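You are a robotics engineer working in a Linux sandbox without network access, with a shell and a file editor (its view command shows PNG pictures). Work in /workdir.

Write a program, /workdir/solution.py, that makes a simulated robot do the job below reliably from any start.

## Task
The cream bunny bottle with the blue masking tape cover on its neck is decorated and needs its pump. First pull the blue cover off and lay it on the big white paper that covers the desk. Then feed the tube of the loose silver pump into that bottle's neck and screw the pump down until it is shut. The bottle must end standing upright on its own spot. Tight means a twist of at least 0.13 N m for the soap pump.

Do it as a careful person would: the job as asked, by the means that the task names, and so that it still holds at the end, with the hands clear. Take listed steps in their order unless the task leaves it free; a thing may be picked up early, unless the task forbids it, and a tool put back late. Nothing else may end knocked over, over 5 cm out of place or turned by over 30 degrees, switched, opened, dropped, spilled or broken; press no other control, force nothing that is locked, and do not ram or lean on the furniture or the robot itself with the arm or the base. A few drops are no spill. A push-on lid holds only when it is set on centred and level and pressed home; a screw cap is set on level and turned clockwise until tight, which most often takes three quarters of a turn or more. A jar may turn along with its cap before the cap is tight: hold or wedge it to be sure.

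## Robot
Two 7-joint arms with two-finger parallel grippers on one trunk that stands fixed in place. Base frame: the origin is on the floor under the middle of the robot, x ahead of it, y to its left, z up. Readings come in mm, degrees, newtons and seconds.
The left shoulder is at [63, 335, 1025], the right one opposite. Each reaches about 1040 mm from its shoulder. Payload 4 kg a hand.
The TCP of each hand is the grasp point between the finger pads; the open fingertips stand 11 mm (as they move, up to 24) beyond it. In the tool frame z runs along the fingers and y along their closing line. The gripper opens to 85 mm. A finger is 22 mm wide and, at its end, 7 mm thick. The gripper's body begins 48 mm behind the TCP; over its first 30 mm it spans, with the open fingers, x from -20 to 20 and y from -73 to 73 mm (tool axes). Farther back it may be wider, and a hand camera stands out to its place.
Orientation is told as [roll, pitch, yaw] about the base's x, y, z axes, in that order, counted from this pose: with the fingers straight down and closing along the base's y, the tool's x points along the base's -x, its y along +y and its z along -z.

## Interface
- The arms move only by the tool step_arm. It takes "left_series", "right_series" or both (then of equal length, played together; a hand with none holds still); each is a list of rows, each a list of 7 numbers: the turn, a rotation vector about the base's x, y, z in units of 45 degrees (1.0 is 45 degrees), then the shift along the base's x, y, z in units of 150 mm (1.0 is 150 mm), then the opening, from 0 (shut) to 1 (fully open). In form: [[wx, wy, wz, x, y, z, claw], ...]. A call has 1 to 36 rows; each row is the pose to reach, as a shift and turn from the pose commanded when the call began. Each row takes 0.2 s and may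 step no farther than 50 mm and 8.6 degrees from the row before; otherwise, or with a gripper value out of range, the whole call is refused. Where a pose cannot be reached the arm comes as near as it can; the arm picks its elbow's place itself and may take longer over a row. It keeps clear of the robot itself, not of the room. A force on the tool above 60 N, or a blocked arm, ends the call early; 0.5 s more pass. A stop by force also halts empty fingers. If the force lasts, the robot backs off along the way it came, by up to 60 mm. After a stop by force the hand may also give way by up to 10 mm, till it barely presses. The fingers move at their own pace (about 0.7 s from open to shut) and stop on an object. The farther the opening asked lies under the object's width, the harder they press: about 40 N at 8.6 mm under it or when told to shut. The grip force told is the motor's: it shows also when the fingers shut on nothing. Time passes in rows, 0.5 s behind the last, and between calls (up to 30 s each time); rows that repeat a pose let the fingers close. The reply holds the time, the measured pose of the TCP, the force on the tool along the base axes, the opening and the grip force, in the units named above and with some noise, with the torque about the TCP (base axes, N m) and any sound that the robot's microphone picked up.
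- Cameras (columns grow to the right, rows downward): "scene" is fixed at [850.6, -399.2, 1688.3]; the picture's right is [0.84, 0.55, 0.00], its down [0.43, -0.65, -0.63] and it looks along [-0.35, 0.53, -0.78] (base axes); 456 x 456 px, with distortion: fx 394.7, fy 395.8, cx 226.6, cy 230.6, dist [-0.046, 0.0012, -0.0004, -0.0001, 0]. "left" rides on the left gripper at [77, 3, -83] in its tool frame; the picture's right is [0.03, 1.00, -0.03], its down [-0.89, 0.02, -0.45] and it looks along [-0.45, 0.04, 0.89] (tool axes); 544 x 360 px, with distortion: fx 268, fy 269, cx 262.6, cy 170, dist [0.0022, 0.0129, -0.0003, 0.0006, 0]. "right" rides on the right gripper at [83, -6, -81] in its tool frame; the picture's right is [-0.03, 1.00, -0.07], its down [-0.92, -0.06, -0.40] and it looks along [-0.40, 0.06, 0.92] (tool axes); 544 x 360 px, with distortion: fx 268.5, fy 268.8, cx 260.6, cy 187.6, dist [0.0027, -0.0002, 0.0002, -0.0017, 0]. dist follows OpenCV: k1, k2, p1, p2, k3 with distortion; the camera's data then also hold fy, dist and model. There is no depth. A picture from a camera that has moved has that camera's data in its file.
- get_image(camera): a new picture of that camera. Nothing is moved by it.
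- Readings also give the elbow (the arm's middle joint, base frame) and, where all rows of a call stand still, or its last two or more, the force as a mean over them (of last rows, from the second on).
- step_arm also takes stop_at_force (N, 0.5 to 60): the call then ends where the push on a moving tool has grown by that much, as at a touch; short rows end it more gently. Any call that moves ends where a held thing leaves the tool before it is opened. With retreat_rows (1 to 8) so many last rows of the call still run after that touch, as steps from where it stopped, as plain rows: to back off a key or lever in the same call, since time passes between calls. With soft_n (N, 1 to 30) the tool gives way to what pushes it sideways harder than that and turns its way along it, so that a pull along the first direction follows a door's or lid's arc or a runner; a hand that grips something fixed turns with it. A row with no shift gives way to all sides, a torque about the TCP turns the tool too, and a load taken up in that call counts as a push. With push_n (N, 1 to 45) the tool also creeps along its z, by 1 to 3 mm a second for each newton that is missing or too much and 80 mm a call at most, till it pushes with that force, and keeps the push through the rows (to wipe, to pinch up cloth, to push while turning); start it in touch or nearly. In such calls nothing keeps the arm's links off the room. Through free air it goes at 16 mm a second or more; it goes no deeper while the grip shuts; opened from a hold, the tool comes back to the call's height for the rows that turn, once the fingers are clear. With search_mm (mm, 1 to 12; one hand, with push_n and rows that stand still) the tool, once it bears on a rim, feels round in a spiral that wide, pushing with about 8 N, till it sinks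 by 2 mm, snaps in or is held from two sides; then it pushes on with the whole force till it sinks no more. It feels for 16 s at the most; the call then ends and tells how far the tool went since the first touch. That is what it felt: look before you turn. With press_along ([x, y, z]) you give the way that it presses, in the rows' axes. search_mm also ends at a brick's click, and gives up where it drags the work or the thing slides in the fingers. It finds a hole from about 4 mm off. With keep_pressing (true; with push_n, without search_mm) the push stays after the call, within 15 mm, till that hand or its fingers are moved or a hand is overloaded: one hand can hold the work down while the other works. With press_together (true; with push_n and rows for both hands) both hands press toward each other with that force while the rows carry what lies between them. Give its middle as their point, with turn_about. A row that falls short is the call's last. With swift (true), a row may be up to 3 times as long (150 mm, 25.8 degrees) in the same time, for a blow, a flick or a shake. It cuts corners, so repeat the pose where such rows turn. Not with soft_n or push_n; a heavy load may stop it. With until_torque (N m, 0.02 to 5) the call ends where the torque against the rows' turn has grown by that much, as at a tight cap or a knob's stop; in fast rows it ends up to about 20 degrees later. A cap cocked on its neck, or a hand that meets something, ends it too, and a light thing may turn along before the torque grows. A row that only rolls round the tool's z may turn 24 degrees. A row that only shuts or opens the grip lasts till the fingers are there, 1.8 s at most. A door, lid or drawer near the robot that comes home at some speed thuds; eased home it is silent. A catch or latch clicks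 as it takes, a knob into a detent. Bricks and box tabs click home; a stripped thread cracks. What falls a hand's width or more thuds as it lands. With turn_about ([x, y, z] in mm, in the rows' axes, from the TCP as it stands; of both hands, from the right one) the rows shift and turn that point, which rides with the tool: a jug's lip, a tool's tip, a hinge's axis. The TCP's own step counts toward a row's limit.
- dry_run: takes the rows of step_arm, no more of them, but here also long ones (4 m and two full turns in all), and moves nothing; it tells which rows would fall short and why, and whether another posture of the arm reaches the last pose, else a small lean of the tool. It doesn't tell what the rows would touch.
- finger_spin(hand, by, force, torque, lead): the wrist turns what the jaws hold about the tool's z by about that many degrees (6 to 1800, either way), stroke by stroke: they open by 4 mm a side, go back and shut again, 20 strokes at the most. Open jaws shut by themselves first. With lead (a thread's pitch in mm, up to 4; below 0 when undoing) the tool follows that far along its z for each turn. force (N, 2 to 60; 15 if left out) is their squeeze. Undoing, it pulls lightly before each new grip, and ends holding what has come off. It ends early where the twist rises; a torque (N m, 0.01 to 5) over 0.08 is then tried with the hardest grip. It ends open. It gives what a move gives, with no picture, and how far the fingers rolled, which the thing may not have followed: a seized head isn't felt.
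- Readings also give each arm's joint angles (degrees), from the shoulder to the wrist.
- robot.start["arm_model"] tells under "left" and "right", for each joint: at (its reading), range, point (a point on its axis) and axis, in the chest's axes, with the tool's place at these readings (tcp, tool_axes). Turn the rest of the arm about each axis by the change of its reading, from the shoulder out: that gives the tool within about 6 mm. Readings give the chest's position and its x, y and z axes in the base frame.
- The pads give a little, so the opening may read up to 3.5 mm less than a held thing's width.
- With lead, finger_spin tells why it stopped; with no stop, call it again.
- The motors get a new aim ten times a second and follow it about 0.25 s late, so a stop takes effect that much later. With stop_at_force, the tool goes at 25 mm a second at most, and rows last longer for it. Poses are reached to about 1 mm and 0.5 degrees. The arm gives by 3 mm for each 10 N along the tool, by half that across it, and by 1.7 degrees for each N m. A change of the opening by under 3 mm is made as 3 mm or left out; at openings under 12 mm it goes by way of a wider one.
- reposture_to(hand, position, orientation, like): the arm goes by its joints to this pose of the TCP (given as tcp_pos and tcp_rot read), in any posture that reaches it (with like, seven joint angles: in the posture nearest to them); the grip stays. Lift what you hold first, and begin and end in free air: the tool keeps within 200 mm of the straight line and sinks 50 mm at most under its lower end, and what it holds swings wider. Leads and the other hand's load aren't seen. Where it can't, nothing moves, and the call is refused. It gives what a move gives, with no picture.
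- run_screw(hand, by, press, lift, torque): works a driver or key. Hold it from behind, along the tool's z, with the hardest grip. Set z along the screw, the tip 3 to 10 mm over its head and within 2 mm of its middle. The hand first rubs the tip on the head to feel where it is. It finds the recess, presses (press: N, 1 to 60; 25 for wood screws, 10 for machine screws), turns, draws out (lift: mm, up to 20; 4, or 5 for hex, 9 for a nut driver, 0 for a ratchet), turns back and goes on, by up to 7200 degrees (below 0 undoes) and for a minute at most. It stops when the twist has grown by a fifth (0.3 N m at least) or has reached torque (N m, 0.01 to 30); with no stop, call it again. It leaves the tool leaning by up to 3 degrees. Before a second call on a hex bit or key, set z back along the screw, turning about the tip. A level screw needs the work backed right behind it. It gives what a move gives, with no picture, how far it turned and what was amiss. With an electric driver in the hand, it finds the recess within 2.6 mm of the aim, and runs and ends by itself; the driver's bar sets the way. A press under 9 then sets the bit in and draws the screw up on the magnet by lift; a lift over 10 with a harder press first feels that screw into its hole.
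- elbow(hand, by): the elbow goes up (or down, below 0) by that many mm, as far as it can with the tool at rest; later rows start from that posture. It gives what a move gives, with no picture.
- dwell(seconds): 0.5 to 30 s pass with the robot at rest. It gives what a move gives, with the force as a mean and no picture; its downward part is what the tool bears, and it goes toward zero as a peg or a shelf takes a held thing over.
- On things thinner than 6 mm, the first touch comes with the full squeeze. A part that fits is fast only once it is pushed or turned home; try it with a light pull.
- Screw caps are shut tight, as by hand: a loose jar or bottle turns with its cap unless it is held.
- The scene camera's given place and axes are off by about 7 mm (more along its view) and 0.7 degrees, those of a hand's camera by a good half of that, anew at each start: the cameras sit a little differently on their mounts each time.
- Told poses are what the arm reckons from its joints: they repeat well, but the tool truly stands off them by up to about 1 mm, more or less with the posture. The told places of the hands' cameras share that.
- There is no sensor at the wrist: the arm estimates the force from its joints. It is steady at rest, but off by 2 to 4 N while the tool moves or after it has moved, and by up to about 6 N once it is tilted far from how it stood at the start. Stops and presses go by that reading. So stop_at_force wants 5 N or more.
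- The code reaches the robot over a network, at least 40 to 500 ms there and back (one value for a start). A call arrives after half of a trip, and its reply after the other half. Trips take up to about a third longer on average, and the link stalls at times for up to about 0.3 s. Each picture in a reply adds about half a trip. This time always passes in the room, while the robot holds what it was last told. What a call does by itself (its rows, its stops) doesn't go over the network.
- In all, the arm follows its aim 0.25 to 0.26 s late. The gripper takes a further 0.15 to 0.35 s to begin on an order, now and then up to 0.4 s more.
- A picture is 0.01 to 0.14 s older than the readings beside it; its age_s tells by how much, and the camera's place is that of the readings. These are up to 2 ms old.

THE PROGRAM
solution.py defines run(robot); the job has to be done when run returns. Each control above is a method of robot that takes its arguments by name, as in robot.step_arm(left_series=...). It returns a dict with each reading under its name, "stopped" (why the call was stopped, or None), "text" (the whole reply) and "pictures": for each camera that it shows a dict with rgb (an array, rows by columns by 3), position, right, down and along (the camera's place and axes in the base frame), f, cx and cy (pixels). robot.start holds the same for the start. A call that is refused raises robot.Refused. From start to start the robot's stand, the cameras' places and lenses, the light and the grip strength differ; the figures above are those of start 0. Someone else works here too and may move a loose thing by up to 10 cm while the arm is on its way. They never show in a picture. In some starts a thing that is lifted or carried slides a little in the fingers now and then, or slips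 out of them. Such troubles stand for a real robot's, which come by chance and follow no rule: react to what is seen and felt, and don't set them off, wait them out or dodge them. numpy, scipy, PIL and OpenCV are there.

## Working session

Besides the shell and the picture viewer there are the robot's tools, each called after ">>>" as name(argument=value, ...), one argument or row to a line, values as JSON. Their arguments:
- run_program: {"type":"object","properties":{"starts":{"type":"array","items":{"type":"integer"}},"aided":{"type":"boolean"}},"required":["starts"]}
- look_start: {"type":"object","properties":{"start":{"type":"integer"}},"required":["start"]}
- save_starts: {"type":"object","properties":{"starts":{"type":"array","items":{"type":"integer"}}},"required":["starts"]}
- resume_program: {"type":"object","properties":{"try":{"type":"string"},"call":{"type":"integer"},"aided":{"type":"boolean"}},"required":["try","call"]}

Start 0 reads:
t: 0.0
left_tcp_pos: [337.2, 166.6, 1186.4]
left_tcp_rot: [0.0, 0.0, 0.0]
left_force: [0.0, 0.0, 0.0]
left_wrist_torque: [0.0, 0.0, 0.0]
left_finger_gap: 85.2
left_gripper_force: 0.0
left_joint angles: [28.8, 1.6, -1.6, 79.1, 0.0, 99.3, 149.7]
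left_elbow: [73.1, 329.1, 1445.1]
right_tcp_pos: [344.8, -150.3, 1208.3]
right_tcp_rot: [0.0, 0.0, 0.0]
right_force: [0.0, 0.0, 0.0]
right_wrist_torque: [0.0, 0.0, 0.0]
right_finger_gap: 85.2
right_gripper_force: 0.0
right_joint angles: [28.6, 4.3, -3.8, 72.2, 0.3, 103.5, 147.7]
right_elbow: [90.0, -320.0, 1444.0]
chest position: [0.0, 0.1, 1024.7]
chest axes: [[1.0, 0.0002, 0.0], [-0.0002, 1.0, 0.0], [0.0, 0.0, 1.0]]
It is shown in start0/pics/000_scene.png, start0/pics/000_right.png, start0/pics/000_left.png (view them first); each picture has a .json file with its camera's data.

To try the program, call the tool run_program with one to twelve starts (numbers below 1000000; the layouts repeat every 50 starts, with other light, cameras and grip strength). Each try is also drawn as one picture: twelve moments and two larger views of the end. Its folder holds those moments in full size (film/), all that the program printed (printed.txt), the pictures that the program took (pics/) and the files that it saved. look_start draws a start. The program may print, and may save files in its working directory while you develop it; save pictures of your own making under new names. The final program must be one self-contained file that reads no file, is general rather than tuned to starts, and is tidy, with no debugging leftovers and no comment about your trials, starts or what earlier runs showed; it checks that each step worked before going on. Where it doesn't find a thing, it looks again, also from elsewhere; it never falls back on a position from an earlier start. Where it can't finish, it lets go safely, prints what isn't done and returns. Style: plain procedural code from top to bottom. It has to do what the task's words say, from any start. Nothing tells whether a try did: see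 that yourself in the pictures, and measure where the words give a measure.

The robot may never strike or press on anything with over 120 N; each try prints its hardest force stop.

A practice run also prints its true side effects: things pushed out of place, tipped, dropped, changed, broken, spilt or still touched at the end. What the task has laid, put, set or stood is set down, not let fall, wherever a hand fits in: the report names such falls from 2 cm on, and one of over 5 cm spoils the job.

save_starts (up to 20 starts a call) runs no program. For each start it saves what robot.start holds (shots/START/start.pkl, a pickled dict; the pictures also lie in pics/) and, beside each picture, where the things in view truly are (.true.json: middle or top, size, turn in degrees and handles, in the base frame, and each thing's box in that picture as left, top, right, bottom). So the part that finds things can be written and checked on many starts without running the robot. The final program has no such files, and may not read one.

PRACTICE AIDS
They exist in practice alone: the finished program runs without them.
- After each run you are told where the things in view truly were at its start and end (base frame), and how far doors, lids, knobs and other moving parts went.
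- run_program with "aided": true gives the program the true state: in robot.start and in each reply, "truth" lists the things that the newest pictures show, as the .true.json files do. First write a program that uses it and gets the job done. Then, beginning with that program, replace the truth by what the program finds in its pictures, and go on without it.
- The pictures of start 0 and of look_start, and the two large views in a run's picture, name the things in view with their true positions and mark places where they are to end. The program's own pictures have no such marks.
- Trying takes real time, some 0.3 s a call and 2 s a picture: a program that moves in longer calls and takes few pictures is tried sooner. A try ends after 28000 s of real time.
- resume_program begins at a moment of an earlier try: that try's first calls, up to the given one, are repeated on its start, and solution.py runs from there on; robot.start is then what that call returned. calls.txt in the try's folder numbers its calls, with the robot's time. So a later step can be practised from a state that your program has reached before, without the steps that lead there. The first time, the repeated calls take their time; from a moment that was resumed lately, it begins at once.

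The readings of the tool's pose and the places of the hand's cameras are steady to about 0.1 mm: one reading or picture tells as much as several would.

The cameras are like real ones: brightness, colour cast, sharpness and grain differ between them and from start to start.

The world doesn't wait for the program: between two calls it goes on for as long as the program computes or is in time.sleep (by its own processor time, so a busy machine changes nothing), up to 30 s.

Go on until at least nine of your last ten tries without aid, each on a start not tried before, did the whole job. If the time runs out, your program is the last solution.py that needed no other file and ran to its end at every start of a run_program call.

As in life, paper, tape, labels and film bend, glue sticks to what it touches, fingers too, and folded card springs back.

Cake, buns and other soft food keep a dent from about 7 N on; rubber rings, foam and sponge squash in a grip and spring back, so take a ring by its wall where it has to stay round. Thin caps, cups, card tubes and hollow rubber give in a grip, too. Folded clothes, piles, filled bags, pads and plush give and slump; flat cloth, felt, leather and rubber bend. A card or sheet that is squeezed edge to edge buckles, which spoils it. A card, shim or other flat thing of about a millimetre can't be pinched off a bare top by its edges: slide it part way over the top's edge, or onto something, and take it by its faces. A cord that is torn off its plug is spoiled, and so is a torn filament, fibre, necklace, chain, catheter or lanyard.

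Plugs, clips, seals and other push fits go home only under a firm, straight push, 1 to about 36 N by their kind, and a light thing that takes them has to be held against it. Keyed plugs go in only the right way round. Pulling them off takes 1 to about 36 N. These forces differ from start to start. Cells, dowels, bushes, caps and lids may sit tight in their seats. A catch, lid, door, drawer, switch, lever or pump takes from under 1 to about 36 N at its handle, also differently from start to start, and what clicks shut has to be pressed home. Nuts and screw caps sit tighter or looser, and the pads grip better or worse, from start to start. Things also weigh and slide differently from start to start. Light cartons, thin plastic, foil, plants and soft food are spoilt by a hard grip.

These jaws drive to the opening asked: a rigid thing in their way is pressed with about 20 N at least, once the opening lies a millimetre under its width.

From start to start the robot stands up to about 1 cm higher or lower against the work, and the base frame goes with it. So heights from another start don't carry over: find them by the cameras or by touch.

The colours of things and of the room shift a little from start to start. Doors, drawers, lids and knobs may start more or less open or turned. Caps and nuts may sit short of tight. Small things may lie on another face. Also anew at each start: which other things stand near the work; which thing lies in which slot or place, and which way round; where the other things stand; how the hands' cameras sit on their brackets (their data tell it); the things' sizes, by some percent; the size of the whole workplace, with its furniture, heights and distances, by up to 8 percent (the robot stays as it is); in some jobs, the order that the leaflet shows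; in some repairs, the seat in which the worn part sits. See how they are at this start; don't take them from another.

```bash
cd /workdir; ls -laR . | head -50; cat start0/pics/*.json; nproc; free -g; python3 -c "import cv2, scipy, numpy; print(cv2.__version__, scipy.__version__, numpy.__version__)"
```

```text
.:
total 16
drwxr-xr-x  4 agent agent 4096 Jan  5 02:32 .
drwxr-xr-x 22 root  root  4096 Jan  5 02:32 ..
drwxr-xr-x  2 agent agent 4096 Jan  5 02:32 pics
drwxr-xr-x  3 agent agent 4096 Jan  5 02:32 start0

./pics:
total 8
drwxr-xr-x 2 agent agent 4096 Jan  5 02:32 .
drwxr-xr-x 4 agent agent 4096 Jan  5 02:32 ..

./start0:
total 12
drwxr-xr-x 3 agent agent 4096 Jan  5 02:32 .
drwxr-xr-x 4 agent agent 4096 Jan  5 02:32 ..
drwxr-xr-x 2 agent agent 4096 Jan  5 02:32 pics

./start0/pics:
total 836
drwxr-xr-x 2 agent agent   4096 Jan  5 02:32 .
drwxr-xr-x 3 agent agent   4096 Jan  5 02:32 ..
-rw-r--r-- 1 agent agent    270 Jan  1  1970 000_left.json
-rw-r--r-- 1 agent agent 288891 Jan  1  1970 000_left.png
-rw-r--r-- 1 agent agent    276 Jan  1  1970 000_right.json
-rw-r--r-- 1 agent agent 253135 Jan  1  1970 000_right.png
-rw-r--r-- 1 agent agent    275 Jan  1  1970 000_scene.json
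-rw-r--r-- 1 agent agent 288016 Jan  1  1970 000_scene.png
{"position": [259.2, 169.3, 1269.7], "right": [-0.031, 0.999, 0.0302], "down": [0.8918, 0.014, 0.4522], "along": [0.4514, 0.0411, -0.8914], "f": 268.0, "cx": 262.6, "cy": 170.0, "fy": 269.0, "dist": [0.0022, 0.0129, -0.0003, 0.0006, 0], "model": "radial", "age_s": 0.02}{"position": [261.9, -155.9, 1287.2], "right": [0.0302, 0.9967, 0.0743], "down": [0.9169, -0.0572, 0.3949], "along": [0.3978, 0.0562, -0.9157], "f": 268.5, "cx": 260.6, "cy": 187.6, "fy": 268.8, "dist": [0.0027, -0.0002, 0.0002, -0.0017, 0], "model": "radial", "age_s": 0.024}{"position": [850.6, -399.2, 1688.3], "right": [0.8357, 0.5492, 0.0], "down": [0.4273, -0.6501, -0.6284], "along": [-0.3451, 0.5251, -0.7779], "f": 394.7, "cx": 226.6, "cy": 230.6, "fy": 395.8, "dist": [-0.046, 0.0012, -0.0004, -0.0001, 0], "model": "radial", "age_s": 0.056}2
               total        used        free      shared  buff/cache   available
Mem:               3           0           3           0           0           3
Swap:              0           0           0
4.12.0 1.16.1 2.3.5
```

View /workdir/start0/pics/000_scene.png

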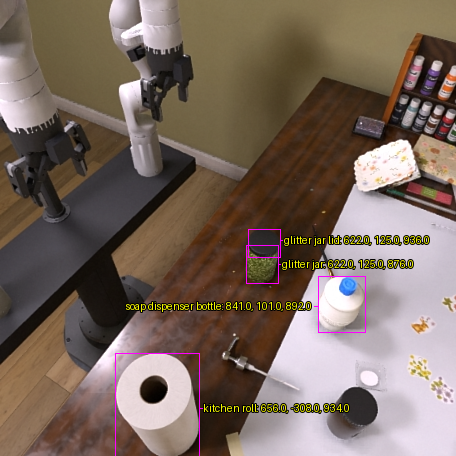

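View /workdir/start0/pics/000_right.png

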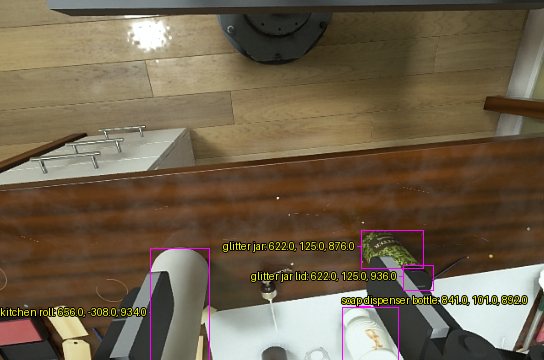

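View /workdir/start0/pics/000_left.png

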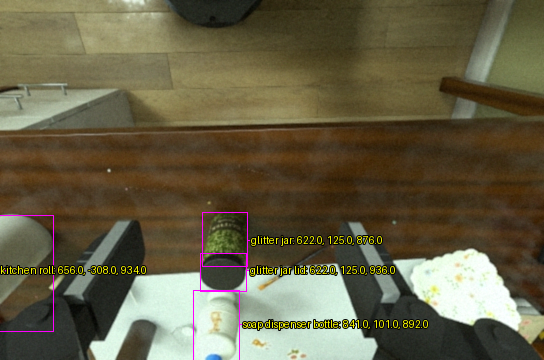

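>>> save_starts(
  starts=[0,1,2,3,4,5,6,7,8,9,10,11,12,13,14,15,16,17,18,19],
)

```text
shots/0: start.pkl, pics/000_scene.true.json, pics/000_right.true.json, pics/000_left.true.json
shots/1: start.pkl, pics/000_scene.true.json, pics/000_right.true.json, pics/000_left.true.json
shots/2: start.pkl, pics/000_scene.true.json, pics/000_right.true.json, pics/000_left.true.json
shots/3: start.pkl, pics/000_scene.true.json, pics/000_right.true.json, pics/000_left.true.json
shots/4: start.pkl, pics/000_scene.true.json, pics/000_right.true.json, pics/000_left.true.json
shots/5: start.pkl, pics/000_scene.true.json, pics/000_right.true.json, pics/000_left.true.json
shots/6: start.pkl, pics/000_scene.true.json, pics/000_right.true.json, pics/000_left.true.json
shots/7: start.pkl, pics/000_scene.true.json, pics/000_right.true.json, pics/000_left.true.json
shots/8: start.pkl, pics/000_scene.true.json, pics/000_right.true.json, pics/000_left.true.json
shots/9: start.pkl, pics/000_scene.true.json, pics/000_right.true.json, pics/000_left.true.json
shots/10: start.pkl, pics/000_scene.true.json, pics/000_right.true.json, pics/000_left.true.json
shots/11: start.pkl, pics/000_scene.true.json, pics/000_right.true.json, pics/000_left.true.json
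shots/12: start.pkl, pics/000_scene.true.json, pics/000_right.true.json, pics/000_left.true.json
shots/13: start.pkl, pics/000_scene.true.json, pics/000_right.true.json, pics/000_left.true.json
shots/14: start.pkl, pics/000_scene.true.json, pics/000_right.true.json, pics/000_left.true.json
shots/15: start.pkl, pics/000_scene.true.json, pics/000_right.true.json, pics/000_left.true.json
shots/16: start.pkl, pics/000_scene.true.json, pics/000_right.true.json, pics/000_left.true.json
shots/17: start.pkl, pics/000_scene.true.json, pics/000_right.true.json, pics/000_left.true.json
shots/18: start.pkl, pics/000_scene.true.json, pics/000_right.true.json, pics/000_left.true.json
shots/19: start.pkl, pics/000_scene.true.json, pics/000_right.true.json, pics/000_left.true.json
```

>>> look_start(
  start=1,
)

```text
t: 0.0
left_tcp_pos: [518.7, 352.6, 1017.6]
left_tcp_rot: [0.0, -0.1, -0.1]
left_force: [0.0, 0.0, 0.0]
left_wrist_torque: [0.0, 0.0, 0.0]
left_finger_gap: 85.2
left_gripper_force: 0.1
left_joint angles: [35.2, 30.5, 62.1, 85.9, -27.1, 79.9, -151.6]
left_elbow: [243.0, 210.9, 1385.0]
right_tcp_pos: [442.0, -126.7, 1077.2]
right_tcp_rot: [0.0, 0.0, 0.0]
right_force: [0.0, 0.0, 0.0]
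right_wrist_torque: [0.0, 0.0, 0.0]
right_finger_gap: 85.2
right_gripper_force: 0.2
right_joint angles: [8.4, 19.0, -27.9, 80.1, 8.8, 83.0, 143.9]
right_elbow: [193.9, -315.8, 1423.7]
chest position: [-0.2, -0.0, 1024.8]
chest axes: [[1.0, -0.0002, 0.0], [0.0002, 1.0, 0.0], [0.0, 0.0, 1.0]]
pictures: runs/002_start1/pics/000_scene.png, runs/002_start1/pics/000_right.png, runs/002_start1/pics/000_left.png
```

```bash
cd /workdir; cat shots/0/pics/000_scene.true.json; echo; cat shots/1/pics/000_scene.true.json; echo; python3 -c "
import pickle
s=pickle.load(open('shots/0/start.pkl','rb'))
for k,v in s.items():
    if k!='pictures': print(k,repr(v))
for k,v in s['pictures'].items():
    print(k,{a:(b if a!='rgb' else b.shape) for a,b in v.items()})
"
```

```text
{"time_s": 0.0, "things": [{"name": "soap dispenser bottle", "centre": [841.0, 101.0, 892.0], "size": [92.0, 92.0, 160.0], "yaw": -87.0, "tilt": 0, "foot_top_z": [812.0, 972.0], "box": [318, 276, 365, 332]}, {"name": "glitter jar lid", "centre": [622.0, 125.0, 936.0], "size": [76.0, 76.0, 15.0], "yaw": -86.0, "tilt": 0, "foot_top_z": [928.0, 943.0], "box": [248, 229, 280, 257]}, {"name": "glitter jar", "centre": [622.0, 125.0, 876.0], "size": [77.0, 77.0, 128.0], "yaw": -86.0, "tilt": 0, "foot_top_z": [812.0, 940.0], "box": [246, 245, 278, 283]}, {"name": "kitchen roll", "centre": [656.0, -308.0, 934.0], "size": [120.0, 120.0, 246.0], "yaw": -151.0, "tilt": 0, "foot_top_z": [812.0, 1057.0], "box": [115, 353, 199, 458]}]}
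{"time_s": 0.0, "things": [{"name": "soap dispenser bottle", "centre": [744.0, 154.0, 803.0], "size": [83.0, 83.0, 145.0], "yaw": -86.0, "tilt": 0, "foot_top_z": [731.0, 876.0], "box": [333, 272, 391, 352]}, {"name": "flat paintbrush", "centre": [631.0, 383.0, 734.0], "size": [184.0, 12.0, 7.0], "yaw": -5.0, "tilt": 1, "foot_top_z": [730.0, 739.0], "box": [316, 235, 394, 270]}, {"name": "masking tape cover", "centre": [744.0, 154.0, 870.0], "size": [31.0, 31.0, 20.0], "yaw": -86.0, "tilt": 0, "foot_top_z": [860.0, 880.0], "box": [357, 264, 378, 287]}, {"name": "frog money bank", "centre": [617.0, -195.0, 787.0], "size": [124.0, 82.0, 112.0], "yaw": 161.0, "tilt": 0, "foot_top_z": [731.0, 842.0], "box": [118, 384, 183, 462]}, {"name": "soap pump plunger", "centre": [598.0, -43.0, 745.0], "handles": [[592.0, -53.0, 747.0]], "moves": "slides", "axis": [0.99, 0.16, -0.02], "now": -0.0, "shut_open": [0.0, 12.0], "box": [203, 351, 230, 376]}, {"name": "soap pump", "centre": [686.0, -37.0, 745.0], "size": [32.0, 32.0, 135.0], "yaw": -85.0, "tilt": 89, "foot_top_z": [724.0, 766.0], "box": [221, 366, 307, 412]}, {"name": "scalloped paper plate", "centre": [670.0, 645.0, 776.0], "size": [151.0, 160.0, 9.0], "yaw": -62.0, "tilt": 36, "foot_top_z": [725.0, 828.0], "box": [385, 165, 452, 217]}, {"name": "wrapped napkin pack", "centre": [697.0, 658.0, 775.0], "size": [113.0, 113.0, 27.0], "yaw": -61.0, "tilt": 37, "foot_top_z": [731.0, 820.0], "box": [410, 171, 459, 220]}, {"name": "gel pen cap", "centre": [736.0, 611.0, 736.0], "size": [11.0, 11.0, 49.0], "yaw": 97.0, "tilt": 90, "foot_top_z": [729.0, 743.0], "box": [425, 216, 446, 226]}]}
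stopped None
text 't: 0.0\nleft_tcp_pos: [337.2, 166.6, 1186.4]\nleft_tcp_rot: [0.0, 0.0, 0.0]\nleft_force: [0.0, 0.0, 0.0]\nleft_wrist_torque: [0.0, 0.0, 0.0]\nleft_finger_gap: 85.2\nleft_gripper_force: 0.0\nleft_joint angles: [28.8, 1.6, -1.6, 79.1, 0.0, 99.3, 149.7]\nleft_elbow: [73.1, 329.1, 1445.1]\nright_tcp_pos: [344.8, -150.3, 1208.3]\nright_tcp_rot: [0.0, 0.0, 0.0]\nright_force: [0.0, 0.0, 0.0]\nright_wrist_torque: [0.0, 0.0, 0.0]\nright_finger_gap: 85.2\nright_gripper_force: 0.0\nright_joint angles: [28.6, 4.3, -3.8, 72.2, 0.3, 103.5, 147.7]\nright_elbow: [90.0, -320.0, 1444.0]\nchest position: [0.0, 0.1, 1024.7]\nchest axes: [[1.0, 0.0002, 0.0], [-0.0002, 1.0, 0.0], [0.0, 0.0, 1.0]]'
t 0.0
left_tcp_pos [337.2, 166.6, 1186.4]
left_tcp_rot [0.0, 0.0, 0.0]
left_force [0.0, 0.0, 0.0]
left_wrist_torque [0.0, 0.0, 0.0]
left_finger_gap 85.2
left_gripper_force 0.0
left_joint angles [28.8, 1.6, -1.6, 79.1, 0.0, 99.3, 149.7]
left_elbow [73.1, 329.1, 1445.1]
right_tcp_pos [344.8, -150.3, 1208.3]
right_tcp_rot [0.0, 0.0, 0.0]
right_force [0.0, 0.0, 0.0]
right_wrist_torque [0.0, 0.0, 0.0]
right_finger_gap 85.2
right_gripper_force 0.0
right_joint angles [28.6, 4.3, -3.8, 72.2, 0.3, 103.5, 147.7]
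right_elbow [90.0, -320.0, 1444.0]
chest position [0.0, 0.1, 1024.7]
chest axes [[1.0, 0.0002, 0.0], [-0.0002, 1.0, 0.0], [0.0, 0.0, 1.0]]
arm_model {'left': {'at': [28.76, 1.63, -1.58, 79.1, 0.04, 99.29, 149.66], 'range': [[-175.0, 175.0], [-126.0, 126.0], [-175.0, 175.0], [2.0, 145.0], [-175.0, 175.0], [-117.0, 117.0], [-175.0, 175.0]], 'point': [[60.0, 330.0, -128.4], [62.6, 334.7, 0.0], [70.9, 337.4, 210.3], [72.9, 329.0, 420.6], [247.3, 219.6, 454.2], [337.4, 166.7, 471.2], [337.3, 166.5, 303.8]], 'axis': [[0.0, 0.0, -1.0], [0.4812, 0.8766, 0.0], [0.025, -0.0137, 0.9996], [0.5052, 0.863, -0.0008], [0.8518, -0.4985, 0.1611], [0.5051, 0.863, -0.0001], [-0.0003, 0.0001, -1.0]], 'slides': [False, False, False, False, False, False, False], 'tcp': [337.2, 166.5, 161.7], 'tool_axes': [[-1.0, 0.0, 0.0003], [0.0, 1.0, 0.0001], [-0.0003, 0.0001, -1.0]]}, 'right': {'at': [28.65, 4.35, -3.78, 72.17, 0.28, 103.51, 147.69], 'range': [[-175.0, 175.0], [-126.0, 126.0], [-175.0, 175.0], [2.0, 145.0], [-175.0, 175.0], [-117.0, 117.0], [-175.0, 175.0]], 'point': [[60.0, -330.0, -128.4], [62.6, -334.7, 0.0], [79.6, -332.7, 209.8], [90.2, -319.6, 419.6], [258.0, -205.8, 468.2], [344.9, -150.5, 492.9], [344.8, -150.4, 325.5]], 'axis': [[0.0, 0.0, 1.0], [-0.4794, 0.8776, 0.0], [-0.0665, -0.0363, -0.9971], [-0.5361, 0.8441, 0.005], [-0.8215, -0.5203, -0.2332], [-0.5351, 0.8448, 0.0002], [0.0004, 0.0, 1.0]], 'slides': [False, False, False, False, False, False, False], 'tcp': [344.7, -150.4, 183.4], 'tool_axes': [[-1.0, -0.0007, 0.0004], [-0.0007, 1.0, 0.0], [-0.0004, 0.0, -1.0]]}}
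scene {'position': array([ 850.6, -399.2, 1688.3]), 'right': array([0.8357, 0.5492, 0.    ]), 'down': array([ 0.4273, -0.6501, -0.6284]), 'along': array([-0.3451,  0.5251, -0.7779]), 'f': 394.7, 'cx': 226.6, 'cy': 230.6, 'fy': 395.8, 'dist': array([-0.046 ,  0.0012, -0.0004, -0.0001,  0.    ]), 'model': 'radial', 'age_s': 0.056, 'rgb': (456, 456, 3)}
right {'position': array([ 261.9, -155.9, 1287.2]), 'right': array([0.0302, 0.9967, 0.0743]), 'down': array([ 0.9169, -0.0572,  0.3949]), 'along': array([ 0.3978,  0.0562, -0.9157]), 'f': 268.5, 'cx': 260.6, 'cy': 187.6, 'fy': 268.8, 'dist': array([ 0.0027, -0.0002,  0.0002, -0.0017,  0.    ]), 'model': 'radial', 'age_s': 0.024, 'rgb': (360, 544, 3)}
left {'position': array([ 259.2,  169.3, 1269.7]), 'right': array([-0.031 ,  0.999 ,  0.0302]), 'down': array([0.8918, 0.014 , 0.4522]), 'along': array([ 0.4514,  0.0411, -0.8914]), 'f': 268.0, 'cx': 262.6, 'cy': 170.0, 'fy': 269.0, 'dist': array([ 0.0022,  0.0129, -0.0003,  0.0006,  0.    ]), 'model': 'radial', 'age_s': 0.02, 'rgb': (360, 544, 3)}
```

>>> save_starts(
  starts=[20,21,22,23,24,25,26,27,28,29,30,31,32,33,34,35,36,37,38,39],
)

```text
shots/20: start.pkl, pics/000_scene.true.json, pics/000_right.true.json, pics/000_left.true.json
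shots/21: start.pkl, pics/000_scene.true.json, pics/000_right.true.json, pics/000_left.true.json
shots/22: start.pkl, pics/000_scene.true.json, pics/000_right.true.json, pics/000_left.true.json
shots/23: start.pkl, pics/000_scene.true.json, pics/000_right.true.json, pics/000_left.true.json
shots/24: start.pkl, pics/000_scene.true.json, pics/000_right.true.json, pics/000_left.true.json
shots/25: start.pkl, pics/000_scene.true.json, pics/000_right.true.json, pics/000_left.true.json
shots/26: start.pkl, pics/000_scene.true.json, pics/000_right.true.json, pics/000_left.true.json
shots/27: start.pkl, pics/000_scene.true.json, pics/000_right.true.json, pics/000_left.true.json
shots/28: start.pkl, pics/000_scene.true.json, pics/000_right.true.json, pics/000_left.true.json
shots/29: start.pkl, pics/000_scene.true.json, pics/000_right.true.json, pics/000_left.true.json
shots/30: start.pkl, pics/000_scene.true.json, pics/000_right.true.json, pics/000_left.true.json
shots/31: start.pkl, pics/000_scene.true.json, pics/000_right.true.json, pics/000_left.true.json
shots/32: start.pkl, pics/000_scene.true.json, pics/000_right.true.json, pics/000_left.true.json
shots/33: start.pkl, pics/000_scene.true.json, pics/000_right.true.json, pics/000_left.true.json
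shots/34: start.pkl, pics/000_scene.true.json, pics/000_right.true.json, pics/000_left.true.json
shots/35: start.pkl, pics/000_scene.true.json, pics/000_right.true.json, pics/000_left.true.json
shots/36: start.pkl, pics/000_scene.true.json, pics/000_right.true.json, pics/000_left.true.json
shots/37: start.pkl, pics/000_scene.true.json, pics/000_right.true.json, pics/000_left.true.json
shots/38: start.pkl, pics/000_scene.true.json, pics/000_right.true.json, pics/000_left.true.json
shots/39: start.pkl, pics/000_scene.true.json, pics/000_right.true.json, pics/000_left.true.json
```

>>> save_starts(
  starts=[40,41,42,43,44,45,46,47,48,49],
)

```text
shots/40: start.pkl, pics/000_scene.true.json, pics/000_right.true.json, pics/000_left.true.json
shots/41: start.pkl, pics/000_scene.true.json, pics/000_right.true.json, pics/000_left.true.json
shots/42: start.pkl, pics/000_scene.true.json, pics/000_right.true.json, pics/000_left.true.json
shots/43: start.pkl, pics/000_scene.true.json, pics/000_right.true.json, pics/000_left.true.json
shots/44: start.pkl, pics/000_scene.true.json, pics/000_right.true.json, pics/000_left.true.json
shots/45: start.pkl, pics/000_scene.true.json, pics/000_right.true.json, pics/000_left.true.json
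shots/46: start.pkl, pics/000_scene.true.json, pics/000_right.true.json, pics/000_left.true.json
shots/47: start.pkl, pics/000_scene.true.json, pics/000_right.true.json, pics/000_left.true.json
shots/48: start.pkl, pics/000_scene.true.json, pics/000_right.true.json, pics/000_left.true.json
shots/49: start.pkl, pics/000_scene.true.json, pics/000_right.true.json, pics/000_left.true.json
```

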